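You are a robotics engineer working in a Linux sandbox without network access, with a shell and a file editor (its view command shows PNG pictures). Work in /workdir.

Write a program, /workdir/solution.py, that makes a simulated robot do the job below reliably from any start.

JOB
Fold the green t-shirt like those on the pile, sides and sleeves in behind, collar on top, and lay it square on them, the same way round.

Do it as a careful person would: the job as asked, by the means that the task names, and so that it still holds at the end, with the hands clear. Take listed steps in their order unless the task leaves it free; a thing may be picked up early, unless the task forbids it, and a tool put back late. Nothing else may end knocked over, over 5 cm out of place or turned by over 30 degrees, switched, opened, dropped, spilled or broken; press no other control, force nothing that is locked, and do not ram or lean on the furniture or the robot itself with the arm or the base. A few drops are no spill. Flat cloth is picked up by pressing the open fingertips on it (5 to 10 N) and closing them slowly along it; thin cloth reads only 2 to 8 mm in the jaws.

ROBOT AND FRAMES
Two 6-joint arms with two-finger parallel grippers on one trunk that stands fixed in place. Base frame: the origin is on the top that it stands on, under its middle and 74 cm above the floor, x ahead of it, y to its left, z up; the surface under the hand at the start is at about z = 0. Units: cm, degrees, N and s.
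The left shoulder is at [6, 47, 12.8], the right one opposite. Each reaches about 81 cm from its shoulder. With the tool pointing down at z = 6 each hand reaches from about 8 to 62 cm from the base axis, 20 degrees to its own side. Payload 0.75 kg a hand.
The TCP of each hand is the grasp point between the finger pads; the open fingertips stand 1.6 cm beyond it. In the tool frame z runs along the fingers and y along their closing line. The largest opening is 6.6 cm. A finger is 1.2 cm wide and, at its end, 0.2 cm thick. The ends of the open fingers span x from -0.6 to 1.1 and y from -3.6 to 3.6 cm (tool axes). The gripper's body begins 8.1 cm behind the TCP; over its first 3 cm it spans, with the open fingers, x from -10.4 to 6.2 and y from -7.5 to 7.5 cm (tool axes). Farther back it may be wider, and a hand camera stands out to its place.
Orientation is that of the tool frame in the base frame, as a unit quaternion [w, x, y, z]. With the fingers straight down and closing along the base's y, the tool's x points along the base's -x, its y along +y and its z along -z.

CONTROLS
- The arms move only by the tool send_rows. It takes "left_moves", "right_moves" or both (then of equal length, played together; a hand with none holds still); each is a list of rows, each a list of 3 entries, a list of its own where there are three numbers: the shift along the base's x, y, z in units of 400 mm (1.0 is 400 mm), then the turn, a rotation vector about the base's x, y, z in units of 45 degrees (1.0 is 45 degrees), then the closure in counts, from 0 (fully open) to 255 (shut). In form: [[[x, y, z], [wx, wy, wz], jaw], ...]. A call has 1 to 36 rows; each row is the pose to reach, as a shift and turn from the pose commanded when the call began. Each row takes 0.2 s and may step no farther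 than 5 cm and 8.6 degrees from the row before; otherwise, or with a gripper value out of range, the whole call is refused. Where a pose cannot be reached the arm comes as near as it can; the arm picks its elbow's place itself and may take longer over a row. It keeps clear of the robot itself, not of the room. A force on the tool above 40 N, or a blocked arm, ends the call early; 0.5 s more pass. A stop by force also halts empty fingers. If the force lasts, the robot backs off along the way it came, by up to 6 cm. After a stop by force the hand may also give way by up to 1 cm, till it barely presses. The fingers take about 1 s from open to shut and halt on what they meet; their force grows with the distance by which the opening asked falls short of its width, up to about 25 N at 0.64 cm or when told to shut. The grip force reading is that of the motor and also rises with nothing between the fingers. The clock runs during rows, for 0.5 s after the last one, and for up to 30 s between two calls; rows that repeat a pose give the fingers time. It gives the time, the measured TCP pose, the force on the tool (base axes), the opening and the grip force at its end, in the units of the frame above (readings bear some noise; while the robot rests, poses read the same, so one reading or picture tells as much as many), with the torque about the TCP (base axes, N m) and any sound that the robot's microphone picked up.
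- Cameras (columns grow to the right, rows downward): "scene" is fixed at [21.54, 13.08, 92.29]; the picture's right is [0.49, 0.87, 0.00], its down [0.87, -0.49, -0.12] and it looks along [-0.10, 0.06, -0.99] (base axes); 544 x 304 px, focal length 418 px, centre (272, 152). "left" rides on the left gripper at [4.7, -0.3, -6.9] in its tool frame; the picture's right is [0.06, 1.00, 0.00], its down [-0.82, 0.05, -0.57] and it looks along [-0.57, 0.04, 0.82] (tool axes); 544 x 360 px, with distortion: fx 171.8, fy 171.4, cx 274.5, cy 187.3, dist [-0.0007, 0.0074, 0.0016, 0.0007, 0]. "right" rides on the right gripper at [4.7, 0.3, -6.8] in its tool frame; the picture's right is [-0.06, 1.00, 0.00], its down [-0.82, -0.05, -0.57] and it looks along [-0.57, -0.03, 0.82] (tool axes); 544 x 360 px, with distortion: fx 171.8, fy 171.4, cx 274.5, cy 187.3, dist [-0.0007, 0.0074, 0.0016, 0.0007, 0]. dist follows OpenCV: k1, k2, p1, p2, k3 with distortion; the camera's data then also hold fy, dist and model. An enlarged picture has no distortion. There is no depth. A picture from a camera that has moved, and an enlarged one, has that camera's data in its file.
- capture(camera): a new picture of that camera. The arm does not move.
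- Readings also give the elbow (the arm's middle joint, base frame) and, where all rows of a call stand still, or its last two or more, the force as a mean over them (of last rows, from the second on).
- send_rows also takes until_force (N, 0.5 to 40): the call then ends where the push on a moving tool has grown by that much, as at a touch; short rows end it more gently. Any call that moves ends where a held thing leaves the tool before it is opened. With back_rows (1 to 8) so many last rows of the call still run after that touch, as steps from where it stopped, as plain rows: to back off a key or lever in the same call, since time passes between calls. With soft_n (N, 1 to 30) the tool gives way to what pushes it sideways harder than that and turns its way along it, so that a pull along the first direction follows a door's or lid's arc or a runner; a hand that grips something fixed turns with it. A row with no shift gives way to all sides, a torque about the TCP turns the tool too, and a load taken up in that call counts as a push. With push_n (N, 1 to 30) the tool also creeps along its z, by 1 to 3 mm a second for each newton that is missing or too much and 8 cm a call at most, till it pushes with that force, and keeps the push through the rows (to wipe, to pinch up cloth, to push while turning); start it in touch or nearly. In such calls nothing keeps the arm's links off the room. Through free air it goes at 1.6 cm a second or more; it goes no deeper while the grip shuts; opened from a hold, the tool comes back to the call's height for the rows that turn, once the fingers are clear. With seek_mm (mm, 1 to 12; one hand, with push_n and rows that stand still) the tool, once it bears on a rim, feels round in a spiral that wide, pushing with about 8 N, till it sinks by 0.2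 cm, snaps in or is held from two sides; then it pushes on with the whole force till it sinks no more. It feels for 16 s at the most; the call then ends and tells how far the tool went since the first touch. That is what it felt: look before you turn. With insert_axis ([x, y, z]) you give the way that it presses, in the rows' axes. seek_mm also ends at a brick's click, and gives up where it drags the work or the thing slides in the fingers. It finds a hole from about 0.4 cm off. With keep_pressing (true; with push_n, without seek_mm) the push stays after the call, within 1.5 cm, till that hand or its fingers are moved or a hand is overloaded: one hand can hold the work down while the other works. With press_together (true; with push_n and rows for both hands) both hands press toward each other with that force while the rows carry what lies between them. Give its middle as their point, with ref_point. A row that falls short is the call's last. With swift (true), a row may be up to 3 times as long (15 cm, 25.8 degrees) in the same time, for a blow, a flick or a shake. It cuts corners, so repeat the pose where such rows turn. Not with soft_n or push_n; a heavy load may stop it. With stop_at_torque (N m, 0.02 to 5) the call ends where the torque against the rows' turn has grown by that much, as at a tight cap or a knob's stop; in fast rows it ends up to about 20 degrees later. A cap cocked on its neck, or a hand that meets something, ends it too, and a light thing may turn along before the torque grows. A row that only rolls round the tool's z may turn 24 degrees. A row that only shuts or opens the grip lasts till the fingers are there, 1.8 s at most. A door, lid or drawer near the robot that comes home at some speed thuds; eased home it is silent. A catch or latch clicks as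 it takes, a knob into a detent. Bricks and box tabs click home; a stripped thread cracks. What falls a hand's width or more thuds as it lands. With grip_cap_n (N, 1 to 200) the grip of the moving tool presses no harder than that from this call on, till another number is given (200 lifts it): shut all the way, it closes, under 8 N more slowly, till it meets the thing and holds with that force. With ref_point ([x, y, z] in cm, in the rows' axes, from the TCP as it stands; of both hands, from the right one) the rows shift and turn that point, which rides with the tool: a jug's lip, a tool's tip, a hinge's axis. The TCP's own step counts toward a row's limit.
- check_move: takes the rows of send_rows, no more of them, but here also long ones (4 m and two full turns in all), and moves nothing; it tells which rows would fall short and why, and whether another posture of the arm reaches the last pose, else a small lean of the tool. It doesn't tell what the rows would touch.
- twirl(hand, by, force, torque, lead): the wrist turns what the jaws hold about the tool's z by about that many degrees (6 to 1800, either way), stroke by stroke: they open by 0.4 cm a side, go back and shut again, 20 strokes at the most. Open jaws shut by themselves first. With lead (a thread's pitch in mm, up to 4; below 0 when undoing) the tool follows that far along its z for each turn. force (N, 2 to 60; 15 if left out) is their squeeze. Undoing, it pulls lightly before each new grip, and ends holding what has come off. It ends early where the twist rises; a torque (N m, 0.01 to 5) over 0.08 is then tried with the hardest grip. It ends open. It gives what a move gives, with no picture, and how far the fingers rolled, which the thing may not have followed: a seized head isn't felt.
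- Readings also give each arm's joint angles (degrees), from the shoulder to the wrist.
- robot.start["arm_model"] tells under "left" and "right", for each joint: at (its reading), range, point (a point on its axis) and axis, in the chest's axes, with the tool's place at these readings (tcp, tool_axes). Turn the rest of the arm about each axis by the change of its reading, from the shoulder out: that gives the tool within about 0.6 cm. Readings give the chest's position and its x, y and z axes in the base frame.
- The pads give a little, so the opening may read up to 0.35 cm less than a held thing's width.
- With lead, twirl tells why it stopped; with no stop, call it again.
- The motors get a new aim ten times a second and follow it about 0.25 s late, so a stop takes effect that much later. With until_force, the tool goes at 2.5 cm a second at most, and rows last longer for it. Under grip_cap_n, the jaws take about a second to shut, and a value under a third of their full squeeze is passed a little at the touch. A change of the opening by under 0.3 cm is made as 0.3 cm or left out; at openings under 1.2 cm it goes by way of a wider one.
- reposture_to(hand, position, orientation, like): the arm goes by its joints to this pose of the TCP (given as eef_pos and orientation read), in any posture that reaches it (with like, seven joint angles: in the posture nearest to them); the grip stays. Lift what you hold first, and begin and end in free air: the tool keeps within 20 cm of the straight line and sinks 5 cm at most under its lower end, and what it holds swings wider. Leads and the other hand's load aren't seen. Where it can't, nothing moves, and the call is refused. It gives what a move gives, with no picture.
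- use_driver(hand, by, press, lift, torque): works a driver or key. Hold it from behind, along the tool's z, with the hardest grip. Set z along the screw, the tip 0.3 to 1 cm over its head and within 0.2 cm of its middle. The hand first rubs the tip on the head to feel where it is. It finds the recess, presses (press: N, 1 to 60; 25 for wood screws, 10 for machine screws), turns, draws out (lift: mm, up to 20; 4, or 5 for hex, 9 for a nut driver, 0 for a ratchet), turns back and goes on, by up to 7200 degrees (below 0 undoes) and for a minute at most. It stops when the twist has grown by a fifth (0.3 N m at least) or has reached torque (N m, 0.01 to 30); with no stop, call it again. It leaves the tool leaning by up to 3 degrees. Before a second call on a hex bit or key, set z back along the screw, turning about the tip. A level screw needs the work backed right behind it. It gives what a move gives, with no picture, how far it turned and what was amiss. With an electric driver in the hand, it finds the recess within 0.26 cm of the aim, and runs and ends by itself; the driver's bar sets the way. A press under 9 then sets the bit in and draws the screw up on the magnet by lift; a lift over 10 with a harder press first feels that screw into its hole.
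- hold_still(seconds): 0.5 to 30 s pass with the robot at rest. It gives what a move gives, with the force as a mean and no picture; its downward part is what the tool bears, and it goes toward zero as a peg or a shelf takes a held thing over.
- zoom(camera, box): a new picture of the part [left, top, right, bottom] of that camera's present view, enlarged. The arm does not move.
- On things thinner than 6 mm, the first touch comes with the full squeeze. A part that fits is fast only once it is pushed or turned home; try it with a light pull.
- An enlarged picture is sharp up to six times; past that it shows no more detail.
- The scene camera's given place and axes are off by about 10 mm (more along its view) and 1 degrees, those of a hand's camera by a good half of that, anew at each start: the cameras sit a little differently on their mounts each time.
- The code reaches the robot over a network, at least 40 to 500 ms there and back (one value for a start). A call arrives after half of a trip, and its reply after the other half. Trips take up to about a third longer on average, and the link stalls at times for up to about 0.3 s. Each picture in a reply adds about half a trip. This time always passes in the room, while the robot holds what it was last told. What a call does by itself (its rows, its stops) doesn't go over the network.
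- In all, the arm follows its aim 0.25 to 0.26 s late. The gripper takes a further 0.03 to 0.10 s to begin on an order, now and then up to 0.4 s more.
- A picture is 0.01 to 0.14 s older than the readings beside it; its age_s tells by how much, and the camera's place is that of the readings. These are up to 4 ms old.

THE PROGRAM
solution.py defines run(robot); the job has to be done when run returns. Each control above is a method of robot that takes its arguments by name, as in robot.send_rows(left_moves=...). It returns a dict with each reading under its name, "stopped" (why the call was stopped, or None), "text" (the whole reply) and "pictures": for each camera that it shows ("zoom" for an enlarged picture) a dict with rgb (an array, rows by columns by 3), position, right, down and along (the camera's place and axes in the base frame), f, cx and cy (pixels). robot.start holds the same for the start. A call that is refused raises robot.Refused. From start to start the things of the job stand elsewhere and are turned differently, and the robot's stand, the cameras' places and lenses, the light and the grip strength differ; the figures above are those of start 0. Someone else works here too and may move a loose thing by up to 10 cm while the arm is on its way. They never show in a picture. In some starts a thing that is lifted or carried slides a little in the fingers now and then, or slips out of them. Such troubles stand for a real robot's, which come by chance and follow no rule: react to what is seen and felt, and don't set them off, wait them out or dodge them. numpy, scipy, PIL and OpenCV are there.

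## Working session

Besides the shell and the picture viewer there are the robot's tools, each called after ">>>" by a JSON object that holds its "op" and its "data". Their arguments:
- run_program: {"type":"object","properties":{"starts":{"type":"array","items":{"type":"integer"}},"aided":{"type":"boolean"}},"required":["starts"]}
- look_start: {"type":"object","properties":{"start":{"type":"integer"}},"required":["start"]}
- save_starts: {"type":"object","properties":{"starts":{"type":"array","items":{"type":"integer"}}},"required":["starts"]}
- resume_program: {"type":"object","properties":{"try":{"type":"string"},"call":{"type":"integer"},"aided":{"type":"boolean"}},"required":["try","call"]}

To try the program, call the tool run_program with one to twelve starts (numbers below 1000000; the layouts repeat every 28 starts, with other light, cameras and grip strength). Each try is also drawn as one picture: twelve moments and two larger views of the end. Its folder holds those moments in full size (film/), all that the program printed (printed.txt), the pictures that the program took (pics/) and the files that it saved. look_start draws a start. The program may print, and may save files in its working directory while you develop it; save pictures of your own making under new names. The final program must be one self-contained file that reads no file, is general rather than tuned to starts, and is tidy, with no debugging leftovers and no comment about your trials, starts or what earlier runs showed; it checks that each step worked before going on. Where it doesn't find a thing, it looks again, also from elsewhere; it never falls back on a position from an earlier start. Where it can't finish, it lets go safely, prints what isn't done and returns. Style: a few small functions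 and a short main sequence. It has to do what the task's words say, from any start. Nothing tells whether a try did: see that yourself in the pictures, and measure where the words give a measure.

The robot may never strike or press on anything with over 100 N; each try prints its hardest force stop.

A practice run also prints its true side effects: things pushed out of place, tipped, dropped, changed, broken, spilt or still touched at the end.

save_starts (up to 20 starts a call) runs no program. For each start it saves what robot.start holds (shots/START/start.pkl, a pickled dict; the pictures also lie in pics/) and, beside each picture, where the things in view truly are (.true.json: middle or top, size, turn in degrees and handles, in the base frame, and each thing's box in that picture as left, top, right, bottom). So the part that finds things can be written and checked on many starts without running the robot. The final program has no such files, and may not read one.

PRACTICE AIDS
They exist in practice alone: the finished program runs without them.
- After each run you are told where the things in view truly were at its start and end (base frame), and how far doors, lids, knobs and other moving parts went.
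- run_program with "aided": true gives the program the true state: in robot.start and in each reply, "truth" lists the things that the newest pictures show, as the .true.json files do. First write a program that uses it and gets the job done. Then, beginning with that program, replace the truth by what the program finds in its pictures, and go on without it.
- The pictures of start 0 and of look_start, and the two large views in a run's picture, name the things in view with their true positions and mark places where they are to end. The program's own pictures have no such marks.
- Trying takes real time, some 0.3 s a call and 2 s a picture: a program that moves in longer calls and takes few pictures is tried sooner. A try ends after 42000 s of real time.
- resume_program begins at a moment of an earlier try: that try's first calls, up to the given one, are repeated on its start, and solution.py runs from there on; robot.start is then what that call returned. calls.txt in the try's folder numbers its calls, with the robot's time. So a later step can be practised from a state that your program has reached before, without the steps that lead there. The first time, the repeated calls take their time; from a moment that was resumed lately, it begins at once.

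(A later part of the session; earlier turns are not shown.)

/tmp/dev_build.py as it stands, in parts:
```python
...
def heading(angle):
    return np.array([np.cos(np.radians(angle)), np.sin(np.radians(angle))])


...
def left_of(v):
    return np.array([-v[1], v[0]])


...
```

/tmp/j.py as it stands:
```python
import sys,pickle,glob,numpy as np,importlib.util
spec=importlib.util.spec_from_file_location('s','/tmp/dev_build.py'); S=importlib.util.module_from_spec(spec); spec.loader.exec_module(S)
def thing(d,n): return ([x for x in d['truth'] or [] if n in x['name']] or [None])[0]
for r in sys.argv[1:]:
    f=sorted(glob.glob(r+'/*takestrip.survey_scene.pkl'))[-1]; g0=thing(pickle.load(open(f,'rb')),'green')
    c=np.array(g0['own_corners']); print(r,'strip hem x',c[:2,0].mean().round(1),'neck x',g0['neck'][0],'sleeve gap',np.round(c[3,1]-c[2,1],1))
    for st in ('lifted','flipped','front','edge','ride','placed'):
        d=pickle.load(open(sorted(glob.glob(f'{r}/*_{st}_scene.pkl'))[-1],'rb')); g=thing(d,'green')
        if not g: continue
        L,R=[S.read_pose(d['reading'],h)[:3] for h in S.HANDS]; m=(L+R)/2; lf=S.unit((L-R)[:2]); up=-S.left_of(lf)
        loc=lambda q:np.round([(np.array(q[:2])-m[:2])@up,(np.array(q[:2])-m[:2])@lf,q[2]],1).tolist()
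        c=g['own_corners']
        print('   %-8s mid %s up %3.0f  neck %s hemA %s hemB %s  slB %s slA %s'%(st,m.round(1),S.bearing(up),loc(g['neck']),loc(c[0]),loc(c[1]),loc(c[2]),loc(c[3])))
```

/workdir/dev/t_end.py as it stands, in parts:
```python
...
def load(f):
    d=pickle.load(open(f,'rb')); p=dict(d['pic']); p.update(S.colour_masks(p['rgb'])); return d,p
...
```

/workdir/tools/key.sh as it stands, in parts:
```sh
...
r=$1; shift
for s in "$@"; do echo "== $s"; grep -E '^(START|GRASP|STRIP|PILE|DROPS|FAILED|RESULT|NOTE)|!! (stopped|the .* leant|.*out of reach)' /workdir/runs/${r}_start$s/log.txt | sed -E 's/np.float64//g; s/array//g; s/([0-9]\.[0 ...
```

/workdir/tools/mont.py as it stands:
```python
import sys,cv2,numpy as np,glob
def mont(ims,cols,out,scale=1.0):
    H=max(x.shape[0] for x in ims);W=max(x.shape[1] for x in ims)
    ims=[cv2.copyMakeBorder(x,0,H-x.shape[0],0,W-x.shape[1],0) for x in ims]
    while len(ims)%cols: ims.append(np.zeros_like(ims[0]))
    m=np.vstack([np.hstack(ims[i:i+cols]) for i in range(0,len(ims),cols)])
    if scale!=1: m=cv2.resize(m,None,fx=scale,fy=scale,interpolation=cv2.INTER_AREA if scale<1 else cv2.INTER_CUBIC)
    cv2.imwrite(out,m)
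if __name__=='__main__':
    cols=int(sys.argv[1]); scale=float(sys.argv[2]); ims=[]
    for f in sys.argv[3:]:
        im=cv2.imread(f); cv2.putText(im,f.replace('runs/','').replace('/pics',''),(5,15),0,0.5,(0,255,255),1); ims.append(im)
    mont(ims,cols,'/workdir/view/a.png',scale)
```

View /workdir/view/e021.png

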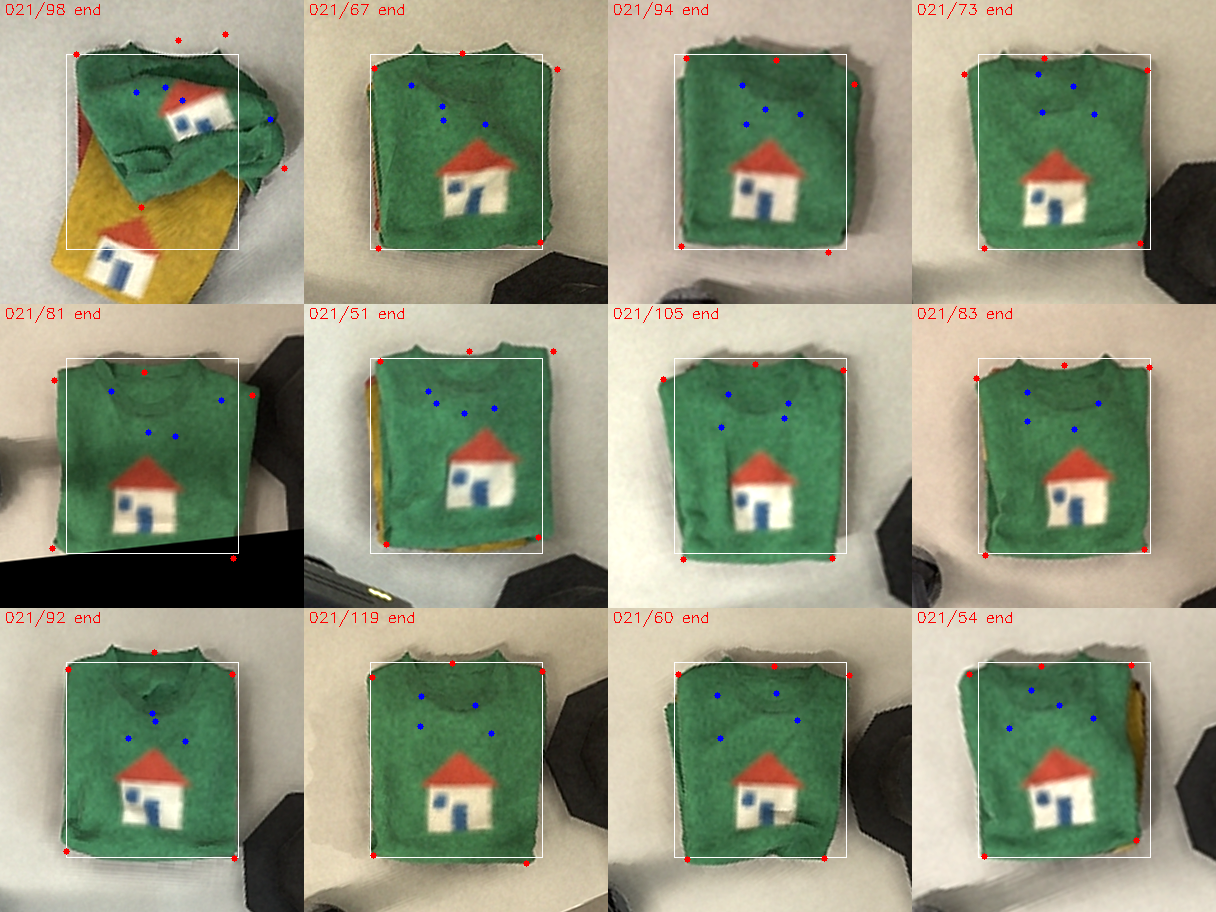

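```bash
cd /workdir; K=3.6 python3 dev/t_seq.py view/s021a.png lifted,flipped,slid,front,edge,ride,placed runs/021_start{98,81,51,54} | tail -3; sed -i "s/('lifted','flipped','front'/('lifted','flipped','slid','front'/" /tmp/j.py; cp /tmp/j.py dev/t_j.py; python3 dev/t_j.py runs/021_start{98,81,51,54}; grep -E "drawontopile|slidetopile" runs/021_start98/log.txt | cut -c1-260 | sed -E 's/real=[^ ]*//'
```

```text
runs/021_start98 strip hem x 8.0 neck x 51.2 sleeve gap -7.7
   lifted   mid [48.4 17.3 13.5] up   5  neck [4.7, -2.7, 0.2] hemA [-9.8, 3.1, 0.2] hemB [-12.4, -6.0, 0.1]  slB [-3.5, 2.0, 0.5] slA [-6.2, -4.5, 1.4]
   flipped  mid [36.4 15.8 13.7] up   5  neck [15.3, -2.1, 0.2] hemA [-0.6, 3.2, 0.2] hemB [-4.2, -4.0, 0.1]  slB [6.8, 2.0, 0.6] slA [3.2, -4.1, 0.1]
   slid     mid [ 45.5 -23.6  13.8] up  24  neck [13.3, 0.3, 0.2] hemA [-4.1, 5.5, 0.2] hemB [-4.1, -1.3, 0.2]  slB [3.4, 1.1, 0.6] slA [0.9, -2.8, 0.1]
   front    mid [ 37.1 -22.9  13.5] up -25  neck [14.9, -0.9, 0.2] hemA [-1.3, 2.4, 0.2] hemB [2.2, -5.9, 0.2]  slB [6.3, -0.2, 0.6] slA [4.0, -3.4, 0.1]
   edge     mid [ 28.  -17.7  15.8] up -27  neck [14.7, -3.9, 0.2] hemA [8.0, 1.2, 1.1] hemB [6.8, -14.4, 0.2]  slB [8.5, -2.0, 0.9] slA [7.8, -4.5, 1.7]
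   ride     mid [ 19.9 -13.2  15.7] up -26  neck [16.5, -5.1, 0.6] hemA [10.5, 0.1, 3.4] hemB [5.1, -16.0, 0.2]  slB [10.7, -3.3, 2.9] slA [9.1, -5.4, 2.9]
   placed   mid [ 17.3 -21.1   6.8] up -12  neck [15.8, -1.1, 0.3] hemA [11.0, 5.8, 2.9] hemB [3.1, -9.3, 0.2]  slB [10.6, 2.1, 2.8] slA [8.4, 0.5, 2.7]
runs/021_start81 strip hem x 8.7 neck x 54.4 sleeve gap -7.5
   lifted   mid [42.9 16.5 13.9] up   8  neck [10.5, -0.3, 0.2] hemA [-12.0, 2.6, 0.2] hemB [-12.2, -6.9, 0.2]  slB [1.4, 1.7, 0.5] slA [-2.6, -4.1, 0.4]
   flipped  mid [31.1 15.2 13.8] up   9  neck [14.5, -0.4, 0.2] hemA [-1.6, 3.2, 0.2] hemB [-1.7, -6.9, 0.1]  slB [5.7, 1.5, 0.9] slA [3.9, -3.2, 0.4]
   slid     mid [ 18.8 -25.3  13.5] up   2  neck [14.6, 0.8, 0.2] hemA [-2.4, 4.3, 0.2] hemB [-3.1, -6.1, 0.2]  slB [5.4, 1.4, 0.7] slA [4.3, -3.3, 0.3]
   front    mid [ 18.6 -25.5  13.5] up   2  neck [14.6, 0.9, 0.2] hemA [-2.4, 4.2, 0.2] hemB [-3.1, -6.2, 0.2]  slB [5.4, 1.2, 0.7] slA [4.5, -3.3, 0.3]
   edge     mid [  8.3 -24.9  15.8] up   2  neck [14.9, -0.9, 0.2] hemA [7.8, 3.2, 0.2] hemB [5.8, -7.4, 0.2]  slB [7.7, -0.2, 2.5] slA [6.6, -3.9, 2.3]
   ride     mid [ -0.6 -23.9  15.7] up   1  neck [16.0, -1.6, 1.6] hemA [15.7, 2.6, 3.8] hemB [13.2, -10.5, 3.7]  slB [10.4, -1.2, 5.2] slA [9.4, -4.7, 4.8]
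   placed   mid [ -8.1 -23.2   6.9] up  -1  neck [21.2, -0.6, 4.3] hemA [19.1, 3.7, 5.0] hemB [17.1, -10.0, 5.2]  slB [13.7, -0.5, 5.1] slA [13.0, -4.0, 4.7]
runs/021_start51 strip hem x 7.5 neck x 53.2 sleeve gap -10.1
   lifted   mid [48.  18.1 12.7] up   9  neck [6.9, -4.4, 0.2] hemA [-11.0, 5.3, 0.2] hemB [-14.5, -3.5, 0.2]  slB [-0.3, 4.5, 0.9] slA [-5.0, -4.3, 0.1]
   flipped  mid [36.1 16.4 13.8] up   9  neck [15.3, -2.8, 0.2] hemA [-0.5, 4.5, 0.2] hemB [-5.9, -2.9, 0.2]  slB [6.0, 3.8, 1.0] slA [4.0, -5.8, 0.1]
   slid     mid [ 36.1 -12.3  13.9] up  30  neck [14.4, -3.4, 0.2] hemA [-1.9, 3.6, 0.2] hemB [-2.3, 0.7, 0.6]  slB [4.8, 2.5, 0.8] slA [3.1, -6.6, 0.1]
   front    mid [ 36.2 -12.4  13.3] up  30  neck [14.5, -3.1, 0.2] hemA [-1.9, 3.8, 0.2] hemB [-2.3, 0.9, 0.6]  slB [4.7, 2.8, 0.7] slA [3.2, -6.4, 0.1]
   edge     mid [ 26.6 -18.   15.9] up  34  neck [14.0, -5.2, 0.2] hemA [8.6, 1.5, 0.3] hemB [6.6, -1.5, 2.9]  slB [8.9, 1.0, 3.9] slA [6.1, -6.2, 2.9]
   ride     mid [ 18.9 -22.4  15.7] up  32  neck [15.4, -4.7, 0.5] hemA [12.7, 1.1, 4.6] hemB [8.5, -2.6, 5.1]  slB [10.8, 0.8, 5.9] slA [8.3, -6.5, 4.5]
   placed   mid [ 12.1 -26.1   6.7] up  29  neck [21.2, -3.5, 2.6] hemA [16.7, 1.9, 4.8] hemB [13.5, -2.3, 5.3]  slB [14.9, 1.2, 5.9] slA [13.9, -6.1, 5.0]
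runs/021_start54 strip hem x 7.7 neck x 53.4 sleeve gap -11.9
   lifted   mid [47.9 17.2 13.8] up   8  neck [7.1, -0.6, 0.2] hemA [-12.4, 0.9, 0.2] hemB [-14.2, -4.6, 0.2]  slB [-1.9, 5.5, 0.8] slA [-4.2, -6.0, 0.1]
   flipped  mid [33.6 15.4 13.8] up   6  neck [16.2, 2.4, 0.2] hemA [-1.5, 0.4, 0.2] hemB [-3.2, -5.1, 0.2]  slB [6.1, 6.2, 1.0] slA [6.8, -5.4, 0.1]
   slid     mid [ 38.7 -26.9  12.9] up  15  neck [15.6, 3.3, 0.2] hemA [-4.4, 4.1, 0.2] hemB [-3.6, 3.9, 2.6]  slB [5.1, 5.9, 0.6] slA [6.9, -5.2, 0.1]
   front    mid [ 33.3 -27.3  13.1] up -13  neck [16.7, 2.7, 0.2] hemA [-1.2, 2.3, 0.2] hemB [-0.7, 2.0, 2.8]  slB [6.8, 6.1, 0.8] slA [8.5, -4.7, 0.1]
   edge     mid [ 23.1 -24.4  15.4] up -15  neck [16.6, 1.4, 0.3] hemA [9.7, 1.9, 0.2] hemB [7.9, 1.5, 2.7]  slB [9.3, 5.5, 3.3] slA [9.7, -4.9, 2.4]
   ride     mid [ 14.5 -21.9  15.7] up -18  neck [16.9, 2.6, 1.3] hemA [15.5, 3.5, 4.4] hemB [13.0, 0.9, 5.0]  slB [11.1, 6.3, 5.9] slA [12.8, -4.2, 6.1]
   placed   mid [  7.1 -19.8   7. ] up -16  neck [22.4, 2.1, 4.2] hemA [19.4, 3.5, 5.1] hemB [17.4, -0.1, 5.0]  slB [14.6, 6.3, 5.5] slA [15.8, -4.3, 6.3]
#94 layonpile.slidetopile rows=4 t=165.6  | l [34.7, 15.2, 14.1, -72.0, 8.8, -28.2] err=[-0.6, 0.3, -1.0, -0.3, 0.6, 0.5] F=[-2.6, 1.6, 0.2] w=0.73 | r [38.8, 3.0, 13.2, 108.1, -10.4, 22.5] err=[0.1, -0.0, -1.7, -0.2, -0.8, 0.4] F=[1.1, 1.3, -2.5] 
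#95 layonpile.slidetopile rows=4 t=167.4  | l [37.2, 5.4, 13.9, -74.5, 7.4, -31.0] err=[0.2, 0.0, 0.2, 0.4, 0.4, -0.0] F=[-3.1, 3.5, -1.5] w=0.73 | r [41.6, -6.7, 13.3, 106.2, -13.7, 12.9] err=[0.4, 0.1, 1.7, 0.1, -0.1, 0.6] F=[6.0, 4.4, -0.5] w=0.
#96 layonpile.slidetopile rows=4 t=169.0  | l [39.8, -4.4, 13.7, -77.2, 6.5, -34.3] err=[0.3, 0.2, -0.1, 0.0, -0.1, 0.0] F=[-3.3, 3.8, -1.6] w=0.73 | r [44.3, -16.4, 13.4, 104.1, -16.9, 4.2] err=[-0.2, -0.1, 0.4, 0.2, 0.0, 0.7] F=[6.8, 5.2, 1.3] w=
#97 layonpile.slidetopile rows=4 t=170.6  | l [42.3, -14.2, 13.6, -80.0, 9.8, -44.1] err=[0.4, 0.0, 0.4, 0.4, 0.1, 0.5] F=[-2.6, 2.8, -0.4] w=0.73 | r [47.1, -26.1, 13.5, 107.0, -9.8, -5.1] err=[-0.3, 0.1, -0.1, 0.4, -0.6, 0.3] F=[5.9, 3.3, 1.5] w=
#98 layonpile.slidetopile rows=2 t=171.9  | l [43.1, -17.5, 13.5, -80.5, 14.6, -52.7] err=[-0.2, -0.3, 0.7, -0.3, 0.2, -0.5] F=[1.0, -1.3, 1.5] w=0.73 | r [48.1, -29.3, 13.5, 102.4, -4.0, -8.4] err=[-0.0, 0.0, -0.1, 1.0, -0.2, 0.2] F=[6.2, 3.7, 0.4
#100 layonpile.slidetopile rows=4 t=173.8  | l [41.2, -17.3, 13.7, -108.4, 4.6, -55.3] err=[-0.3, -0.3, 0.1, -0.1, -0.2, -0.3] F=[0.3, -0.9, 1.5] w=0.73 | r [40.2, -28.8, 13.5, 74.4, -13.0, 2.2] err=[0.2, 0.1, 0.1, 0.3, 0.6, -1.7] F=[5.1, 2.4, 0.8]
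#101 layonpile.slidetopile rows=4 t=175.4  | l [39.9, -17.0, 13.5, -129.2, -2.5, -56.5] err=[0.0, -0.0, 0.0, -0.2, -0.8, 0.0] F=[-2.5, 1.4, 0.8] w=0.73 | r [34.3, -28.5, 13.5, 52.8, -19.6, 10.1] err=[0.0, -0.3, -0.1, -0.5, 0.4, -0.8] F=[4.3, 1.8, -
#103 layonpile.drawontopile rows=4 t=178.0  | l [32.6, -12.9, 15.2, -129.2, -17.2, -40.8] err=[0.4, 0.0, -0.6, 1.2, -0.7, 1.6] F=[1.0, -1.5, -2.8] w=0.73 | r [26.9, -24.4, 15.2, 52.7, -19.5, 9.9] err=[0.0, -0.3, -0.1, -0.3, 0.6, -0.3] F=[4.1, 2.9, 
#104 layonpile.drawontopile rows=1 t=178.9  | l [30.7, -11.8, 15.6, -129.2, -20.9, -37.3] err=[0.2, -0.1, 0.3, -0.0, 0.5, -0.4] F=[6.8, -9.7, 0.6] w=0.73 | r [25.1, -23.4, 15.6, 52.8, -19.6, 10.1] err=[0.0, -0.1, 0.1, -0.1, 0.2, 0.0] F=[4.2, 2.6, 0
#106 layonpile.drawontopile rows=4 t=181.1  | l [22.8, -7.4, 15.6, -129.2, -25.5, -28.2] err=[-0.0, -0.2, 0.1, -0.3, -0.2, -0.3] F=[4.6, -7.6, 0.9] w=0.73 | r [17.1, -19.0, 15.6, 52.8, -19.6, 10.1] err=[0.0, 0.1, 0.1, -0.1, 0.4, -0.1] F=[2.1, 2.9, 
#108 layonpile.drawontopile rows=4 t=183.8  | l [22.1, -15.5, 11.1, -115.2, -18.0, -33.5] err=[-0.4, 0.6, -0.8, -0.7, 0.3, 0.1] F=[-3.8, 8.0, -0.1] w=0.73 | r [19.4, -28.1, 11.1, 66.8, -21.4, 5.0] err=[0.0, 0.2, 0.0, -0.6, -0.6, 0.7] F=[3.1, 2.3, -
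#109 layonpile.drawontopile rows=2 t=184.9  | l [18.8, -14.7, 6.9, -115.2, -18.0, -33.5] err=[0.0, -0.2, 0.4, 0.1, 0.2, 1.0] F=[3.4, -7.9, -0.4] w=0.7 | r [16.2, -27.2, 6.9, 66.8, -21.4, 5.0] err=[0.2, 0.0, -0.5, 0.4, 0.9, 0.3] F=[0.5, -0.2, 1.5] w
#110 layonpile.drawontopile rows=1 t=185.9  | l [18.8, -14.7, 6.9, -115.2, -18.0, -33.5] err=[-0.1, 0.0, 0.2, 0.2, 0.1, 0.0] F=[3.1, -7.4, -0.2] w=0.73 | r [16.2, -27.2, 6.9, 66.8, -21.4, 5.0] err=[-0.3, -0.2, -0.5, 0.1, -0.4, -0.2] F=[-1.9, -1.8, 
#112 drawontopile.release rows=1 t=187.5  | l [18.8, -14.7, 7.0, -115.1, -17.9, -33.5] err=[-0.0, 0.0, 0.1, 0.1, -0.0, -0.1] F=[0.8, -4.1, -1.7] w=3.01 | r [16.0, -27.4, 6.6, 66.9, -21.7, 4.9] err=[-0.1, -0.1, -0.2, -0.2, -0.3, -0.1] F=[-0.4, -0.5,
#113 drawontopile.release rows=2 t=188.7  | l [21.1, -10.3, 13.8, -115.1, -17.9, -33.5] err=[0.1, -0.4, 0.5, 0.3, 0.1, -0.9] F=[2.4, -6.5, 0.2] w=3.01 | r [19.0, -28.0, 14.5, 66.9, -21.7, 4.9] err=[-0.1, 0.1, -0.7, 0.0, -0.9, -0.4] F=[0.3, 0.4, -1.
#114 layonpile.drawontopile rows=16 t=192.9  | l [30.0, 14.0, 26.0, -60.0, 0.0, 0.0] err=[0.4, -0.5, 1.3, -1.1, 0.8, 0.3] F=[4.4, -6.1, 3.1] w=3.01 | r [36.0, -38.0, 24.0, 40.0, 0.0, 0.0] err=[0.2, 0.2, 0.1, 0.3, -0.3, 0.1] F=[4.2, 0.5, 1.9] w=2.99
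#115 drawontopile.park rows=10 t=196.5  | l [30.0, 52.0, 22.0, -50.0, 0.0, 0.0] err=[-0.3, 0.2, 1.7, -0.3, 1.1, -0.6] F=[0.7, 0.1, 2.4] w=6.6 | r [40.0, -47.0, 18.0, 0.0, 0.0, 0.0] err=[-0.1, 0.2, 0.6, 0.6, 0.6, -0.3] F=[0.5, 0.6, 2.0] w=6.6
```

View /workdir/view/s021a.png

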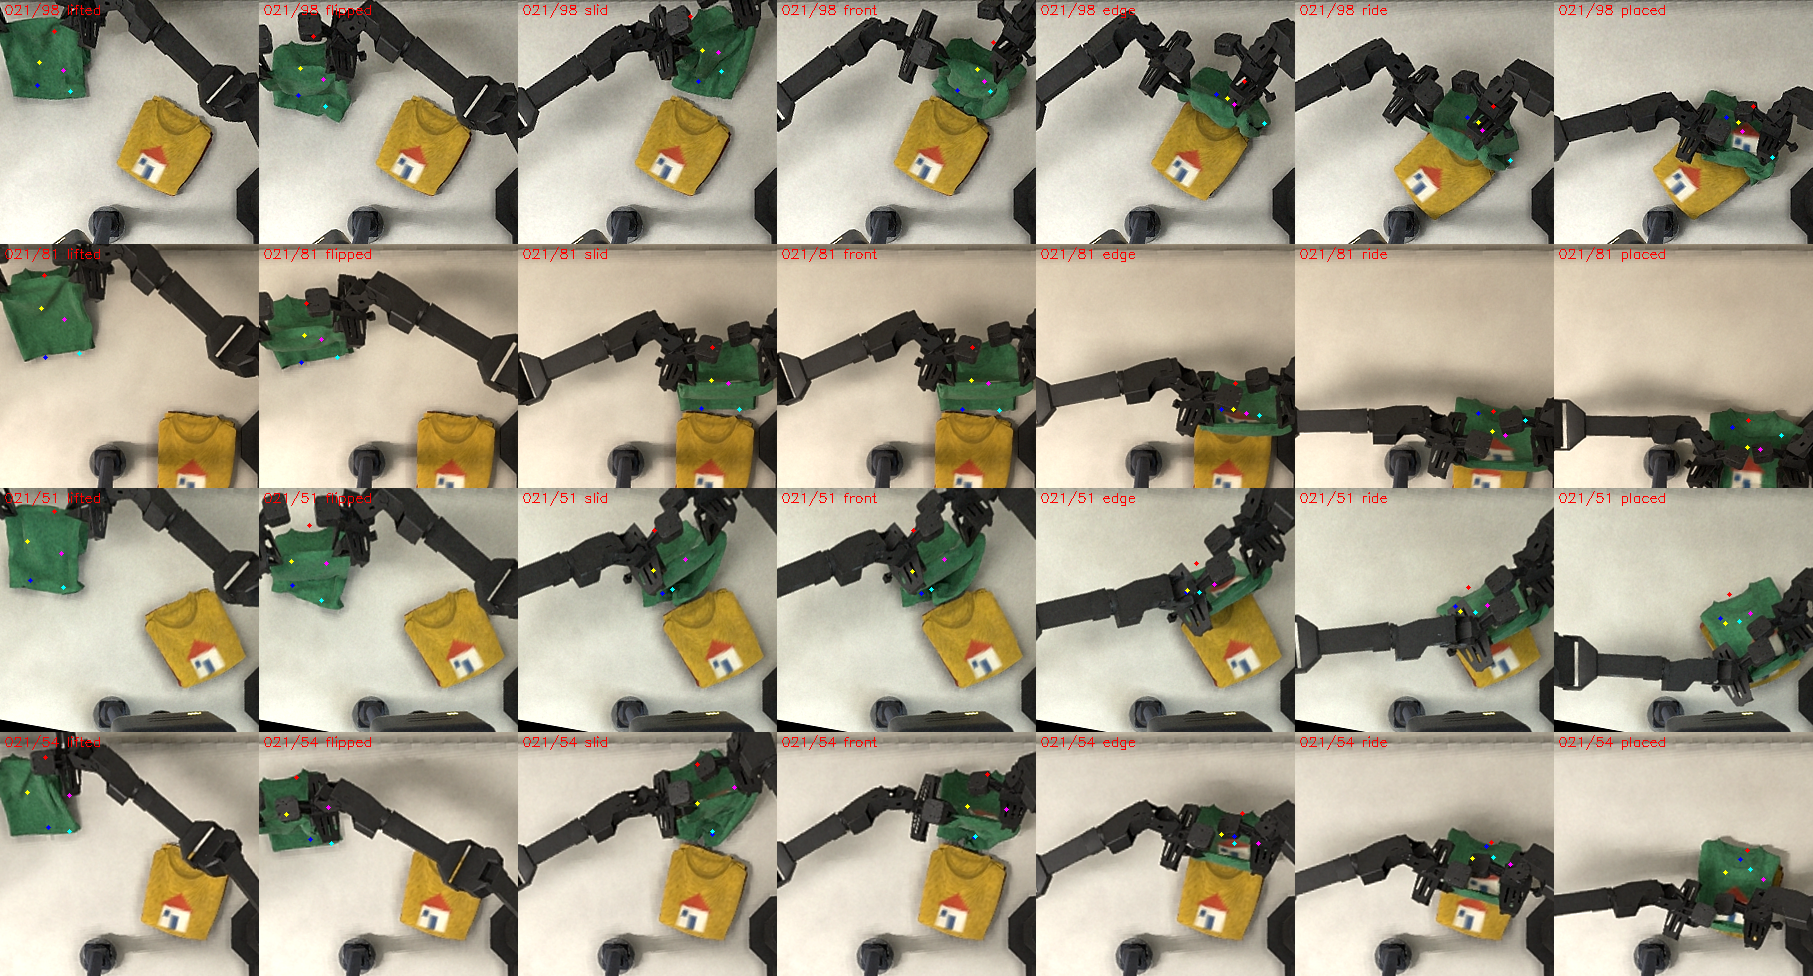

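```bash
cd /workdir; python3 dev/t_j.py runs/021_start{67,94,73,105,83,92,119,60} | grep -vE "front|ride" | cut -c1-150; python3 dev/t_width.py $(cat /tmp/R021) | sed 's/np.float64//g' | cut -c1-170; cat > /tmp/gap.py <<'E'
import sys,pickle,glob,json
import numpy as np, importlib.util
spec=importlib.util.spec_from_file_location('s','/tmp/dev_build.py'); S=importlib.util.module_from_spec(spec); spec.loader.exec_module(S)
out=[]
for i in range(28):
    T=[x for j in glob.glob(f'/workdir/shots/{i}/**/*.true.json',recursive=True) for x in (lambda t:t if isinstance(t,list) else t.get('things',[]))(json.load(open(j))) if 'yellow' in x['name']]
    if not T: T=[x for f in glob.glob(f'/workdir/runs/0*_start{i}/*_pile*_scene.pkl')+glob.glob(f'/workdir/runs/0*_start{i}/*_scene.pkl')[:6] for x in pickle.load(open(f,'rb'))['truth'] or [] if 'yellow' in x['name']]
    y=T[0]; c=np.array(y['centre'][:2]); up=S.heading(y['yaw']+90); lf=S.left_of(up); b=np.array([6,-47])-c
    a,l=b@up,b@lf; gap=np.hypot(max(abs(a)-12.2,0),abs(l)-10.75)-10.4
    post=np.hypot(max(abs(-c@up)-12.2,0),max(abs(-c@lf)-10.75,0))
    out.append(f'{i}: gap {gap:.1f} at {a:.0f} post {post:.0f}')
print('; '.join(out))
E
python3 /tmp/gap.py
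```

```text
runs/021_start67 strip hem x 8.1 neck x 54.5 sleeve gap -8.6
   lifted   mid [48.4 17.  13.1] up   7  neck [7.5, -1.0, 0.2] hemA [-12.1, 3.5, 0.2] hemB [-13.1, -3.4, 0.4]  slB [-1.6, 3.6, 0.5] slA [-5.7, -3.2, 0
   flipped  mid [36.3 15.6 13.6] up   5  neck [15.5, 0.2, 0.2] hemA [-1.7, 3.6, 0.2] hemB [-3.2, -1.9, 0.3]  slB [6.4, 3.8, 0.6] slA [2.9, -3.4, 0.2]
   slid     mid [ 40.1 -20.5  13.5] up  19  neck [15.5, 1.0, 0.2] hemA [-2.0, 7.8, 0.2] hemB [-1.4, 5.4, 1.7]  slB [6.2, 4.1, 0.7] slA [3.4, -2.6, 0.1
   edge     mid [ 30.1 -24.1  15.9] up  20  neck [15.4, -2.0, 0.2] hemA [8.4, 5.2, 0.2] hemB [7.6, 2.8, 3.6]  slB [9.9, 1.5, 2.7] slA [7.1, -3.3, 3.1]
   placed   mid [ 14.4 -29.    6.9] up  18  neck [22.8, -1.2, 4.2] hemA [19.0, 5.3, 5.4] hemB [14.4, 1.6, 5.1]  slB [16.1, 1.6, 6.4] slA [13.6, -3.7, 
runs/021_start94 strip hem x 8.9 neck x 54.1 sleeve gap -10.9
   lifted   mid [48.3 19.7 13.8] up  13  neck [6.5, -2.8, 0.2] hemA [-10.8, 2.1, 0.2] hemB [-14.0, -5.1, 0.2]  slB [-0.9, 4.5, 2.0] slA [-5.4, -4.8, 0
   flipped  mid [36.4 17.8 14.1] up  14  neck [14.1, -2.5, 0.2] hemA [0.1, 1.6, 0.2] hemB [-3.7, -5.9, 0.2]  slB [5.2, 3.3, 1.7] slA [5.1, -5.7, 0.1]
   slid     mid [42.2 -9.  12.6] up  19  neck [14.5, 0.4, 0.2] hemA [-2.9, 5.6, 0.4] hemB [-5.8, 3.4, 2.5]  slB [3.9, 3.7, 1.0] slA [5.2, -4.5, 0.1]
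   edge     mid [28.4 -9.4 16.2] up   1  neck [14.0, -1.9, 0.2] hemA [9.1, 2.6, 0.3] hemB [6.7, 0.8, 2.8]  slB [8.1, 1.8, 4.9] slA [8.2, -4.8, 2.8]
   placed   mid [11.7 -9.1  6.7] up   2  neck [21.6, -3.5, 4.3] hemA [18.7, 0.9, 5.2] hemB [15.5, -1.9, 5.0]  slB [13.8, 0.5, 5.9] slA [14.6, -6.3, 5.
runs/021_start73 strip hem x 9.5 neck x 54.9 sleeve gap -10.7
   lifted   mid [47.  17.3 13.6] up  11  neck [9.4, 2.2, 0.2] hemA [-12.6, 2.9, 0.2] hemB [-14.2, -4.0, 0.2]  slB [-0.5, 5.5, 0.7] slA [-3.6, -3.5, 0.
   flipped  mid [34.8 15.5 14.1] up   9  neck [15.8, 3.4, 0.2] hemA [-1.1, 2.6, 0.2] hemB [-3.2, -3.8, 0.2]  slB [6.9, 4.6, 0.7] slA [6.0, -3.4, 0.1]
   slid     mid [ 36.8 -26.2  13.7] up   7  neck [14.5, 3.7, 0.2] hemA [-3.2, 2.7, 0.2] hemB [-3.3, 1.7, 2.5]  slB [5.2, 3.6, 0.5] slA [5.0, -3.8, 0.1
   edge     mid [ 24.5 -25.9  15.9] up  -3  neck [16.0, 1.8, 0.2] hemA [9.0, 2.1, 0.2] hemB [8.3, 0.9, 1.8]  slB [9.7, 2.6, 3.4] slA [10.0, -3.9, 3.8]
   placed   mid [  8.  -24.6   6.6] up  -2  neck [22.4, 1.3, 4.1] hemA [20.3, 2.2, 5.2] hemB [18.7, -2.1, 5.7]  slB [15.5, 2.1, 5.7] slA [15.1, -4.5, 
runs/021_start105 strip hem x 8.1 neck x 53.6 sleeve gap -9.6
   lifted   mid [48.4 17.5 13.7] up   7  neck [6.8, -2.6, 0.2] hemA [-11.1, 1.1, 0.2] hemB [-12.2, -5.0, 0.1]  slB [-1.8, 4.2, 0.7] slA [-5.0, -5.2, 0
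   flipped  mid [34.1 15.9 13.3] up   9  neck [15.5, -0.7, 0.2] hemA [0.0, 1.9, 0.2] hemB [-2.2, -3.8, 0.2]  slB [6.3, 4.6, 0.8] slA [6.0, -5.2, 0.1]
   slid     mid [ 45.5 -25.   13.1] up  20  neck [13.1, 2.7, 0.2] hemA [-4.8, 4.7, 0.1] hemB [-5.3, 1.3, 0.5]  slB [2.7, 5.0, 0.7] slA [4.6, -3.4, 0.1
   edge     mid [ 29.2 -23.2  15.8] up -13  neck [14.6, -0.1, 0.2] hemA [8.9, 2.5, 0.2] hemB [9.5, -3.6, 1.7]  slB [7.6, 3.9, 4.1] slA [8.5, -4.3, 2.6
   placed   mid [ 12.8 -19.3   6.8] up -12  neck [22.0, -1.0, 4.3] hemA [18.4, 2.5, 5.1] hemB [17.2, -5.2, 5.0]  slB [14.2, 3.3, 5.5] slA [15.3, -4.6,
runs/021_start83 strip hem x 7.0 neck x 52.1 sleeve gap -6.7
   lifted   mid [48.5 17.9 13.5] up   8  neck [6.2, -2.8, 0.2] hemA [-12.6, 0.9, 0.2] hemB [-12.0, -5.5, 0.1]  slB [-2.3, 3.2, 0.9] slA [-7.2, -2.3, 0
   flipped  mid [34.2 15.9 13.1] up   8  neck [16.3, -0.8, 0.2] hemA [-0.9, 1.8, 0.2] hemB [-0.4, -4.6, 0.1]  slB [8.4, 4.0, 1.1] slA [5.7, -1.9, 0.1]
   slid     mid [37.4 -6.2 12.2] up  20  neck [14.5, 2.5, 0.2] hemA [-2.5, 4.0, 0.2] hemB [-1.6, 0.5, 0.1]  slB [6.1, 5.7, 0.9] slA [4.4, -0.3, 0.1]
   edge     mid [ 27.9 -10.1  16.3] up  22  neck [14.1, -2.8, 0.2] hemA [8.2, 2.1, 0.2] hemB [7.9, -4.0, 2.0]  slB [8.4, 2.5, 3.4] slA [8.1, -3.1, 4.5
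   placed   mid [ 12.4 -16.2   6.7] up  18  neck [21.3, -0.7, 4.3] hemA [17.7, 3.9, 5.2] hemB [16.6, -5.0, 6.0]  slB [14.2, 3.6, 5.8] slA [13.4, -2.1,
runs/021_start92 strip hem x 13.2 neck x 54.1 sleeve gap -8.4
   lifted   mid [48.2 18.4 12.9] up   8  neck [9.0, -3.2, 0.2] hemA [-8.5, -1.7, 0.2] hemB [-11.2, -1.0, 0.2]  slB [-0.3, 2.2, 0.5] slA [-5.1, -4.7, 0
   flipped  mid [34.2 16.2 13. ] up   8  neck [16.1, -0.6, 0.2] hemA [1.2, -0.6, 0.2] hemB [-1.5, -0.0, 0.2]  slB [6.2, 3.3, 0.6] slA [4.6, -4.0, 0.2]
   slid     mid [ 41.1 -24.9  13.7] up  20  neck [15.0, 3.4, 0.2] hemA [-1.4, 0.8, 0.2] hemB [-4.0, 1.9, 0.2]  slB [3.9, 4.3, 0.8] slA [3.7, -3.2, 0.1
   edge     mid [ 26.9 -25.3  16.1] up  -1  neck [16.1, 0.6, 0.2] hemA [7.5, 0.2, 1.9] hemB [7.4, 0.5, 1.1]  slB [7.3, 3.7, 4.4] slA [6.5, -3.6, 3.9]
   placed   mid [ 10.2 -23.9   6.8] up  -2  neck [23.7, -0.5, 4.0] hemA [15.0, -0.4, 4.7] hemB [16.1, -0.1, 4.5]  slB [13.1, 3.0, 5.7] slA [12.4, -4.1
runs/021_start119 strip hem x 7.6 neck x 53.8 sleeve gap -11.3
   lifted   mid [43.6 16.3 13.9] up   9  neck [9.6, 0.3, 0.2] hemA [-11.6, 1.6, 0.2] hemB [-11.1, -3.2, 0.2]  slB [0.2, 5.1, 0.7] slA [-3.4, -5.0, 0.1
   flipped  mid [29.5 14.6 13.3] up   8  neck [16.4, 1.6, 0.2] hemA [-1.4, 1.4, 0.2] hemB [-0.6, -2.7, 0.2]  slB [7.5, 6.3, 0.6] slA [7.0, -3.1, 0.1]
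   slid     mid [ 36.6 -32.4  12.4] up  18  neck [15.0, 3.7, 0.2] hemA [-4.6, 6.2, 0.2] hemB [-4.3, 0.3, 0.2]  slB [5.5, 6.6, 0.5] slA [5.5, -3.2, 0.1
   edge     mid [ 19.6 -27.2  15.4] up -26  neck [16.0, -0.4, 0.2] hemA [7.2, 3.2, 0.2] hemB [7.8, -2.6, 0.2]  slB [9.3, 4.1, 3.2] slA [7.8, -4.9, 3.2
   placed   mid [  4.6 -20.1   6.9] up -25  neck [22.6, 0.6, 4.2] hemA [18.5, 4.4, 5.1] hemB [17.3, -2.3, 4.7]  slB [14.8, 4.6, 6.3] slA [13.8, -4.3, 
runs/021_start60 strip hem x 8.4 neck x 52.9 sleeve gap -12.0
   lifted   mid [45.9 16.2 12.8] up   7  neck [7.3, -3.2, 0.2] hemA [-12.7, 2.2, 0.2] hemB [-14.4, -5.9, 0.2]  slB [-1.4, 5.2, 1.2] slA [-3.9, -6.1, 0
   flipped  mid [31.6 15.1 13.6] up   8  neck [15.1, -3.2, 0.2] hemA [-1.3, 2.1, 0.2] hemB [-5.3, -5.0, 0.2]  slB [6.0, 4.2, 1.4] slA [5.3, -6.7, 0.1]
   slid     mid [ 36.2 -28.2  12.9] up  14  neck [13.4, -0.2, 0.2] hemA [-4.2, 4.7, 0.9] hemB [-5.8, 3.6, 0.2]  slB [2.6, 4.5, 1.1] slA [4.3, -5.3, 0.
   edge     mid [ 21.2 -25.6  15.3] up -11  neck [14.7, -5.0, 0.2] hemA [8.3, 1.7, 0.2] hemB [9.3, -1.3, 0.8]  slB [7.9, 2.8, 4.3] slA [8.8, -7.0, 3.1
   placed   mid [  5.1 -21.5   6.9] up -13  neck [21.3, -4.2, 4.3] hemA [17.9, 3.0, 4.9] hemB [17.9, -4.3, 5.7]  slB [12.5, 2.9, 6.0] slA [14.5, -6.8,
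0: gap 3.7 at -1 post 11; 1: gap 0.2 at -5 post 15; 2: gap 1.1 at -12 post 14; 3: gap 0.7 at -8 post 14; 4: gap 1.7 at -3 post 13; 5: gap 0.9 at -22 post 17; 6: gap 4.0 at -4 post 13; 7: gap 2.8 at 2 post 12; 8: gap 2.5 at -13 post 16; 9: gap 4.4 at 3 post 8; 10: gap 16.8 at -17 post 10; 11: gap 1.9 at -23 post 21; 12: gap 1.7 at -21 post 17; 13: gap 2.3 at -10 post 13; 14: gap 13.8 at 1 post 15; 15: gap 4.0 at -11 post 13; 16: gap 5.9 at -2 post 9; 17: gap 1.4 at -11 post 16; 18: gap 3.7 at -7 post 12; 19: gap 5.8 at -3 post 9; 20: gap 5.2 at -6 post 11; 21: gap 6.0 at -11 post 17; 22: gap 1.5 at 1 post 14; 23: gap 2.9 at -25 post 19; 24: gap -1.3 at -17 post 18; 25: gap 2.0 at 6 post 12; 26: gap 4.8 at -4 post 13; 27: gap 10.2 at -27 post 11Traceback (most recent call last):
  File "/workdir/dev/t_width.py", line 8, in <module>
    try: o=S.find_folded(v)
           ~~~~~~~~~~~~~^^^
TypeError: find_folded() missing 1 required positional argument: 'pile'
```

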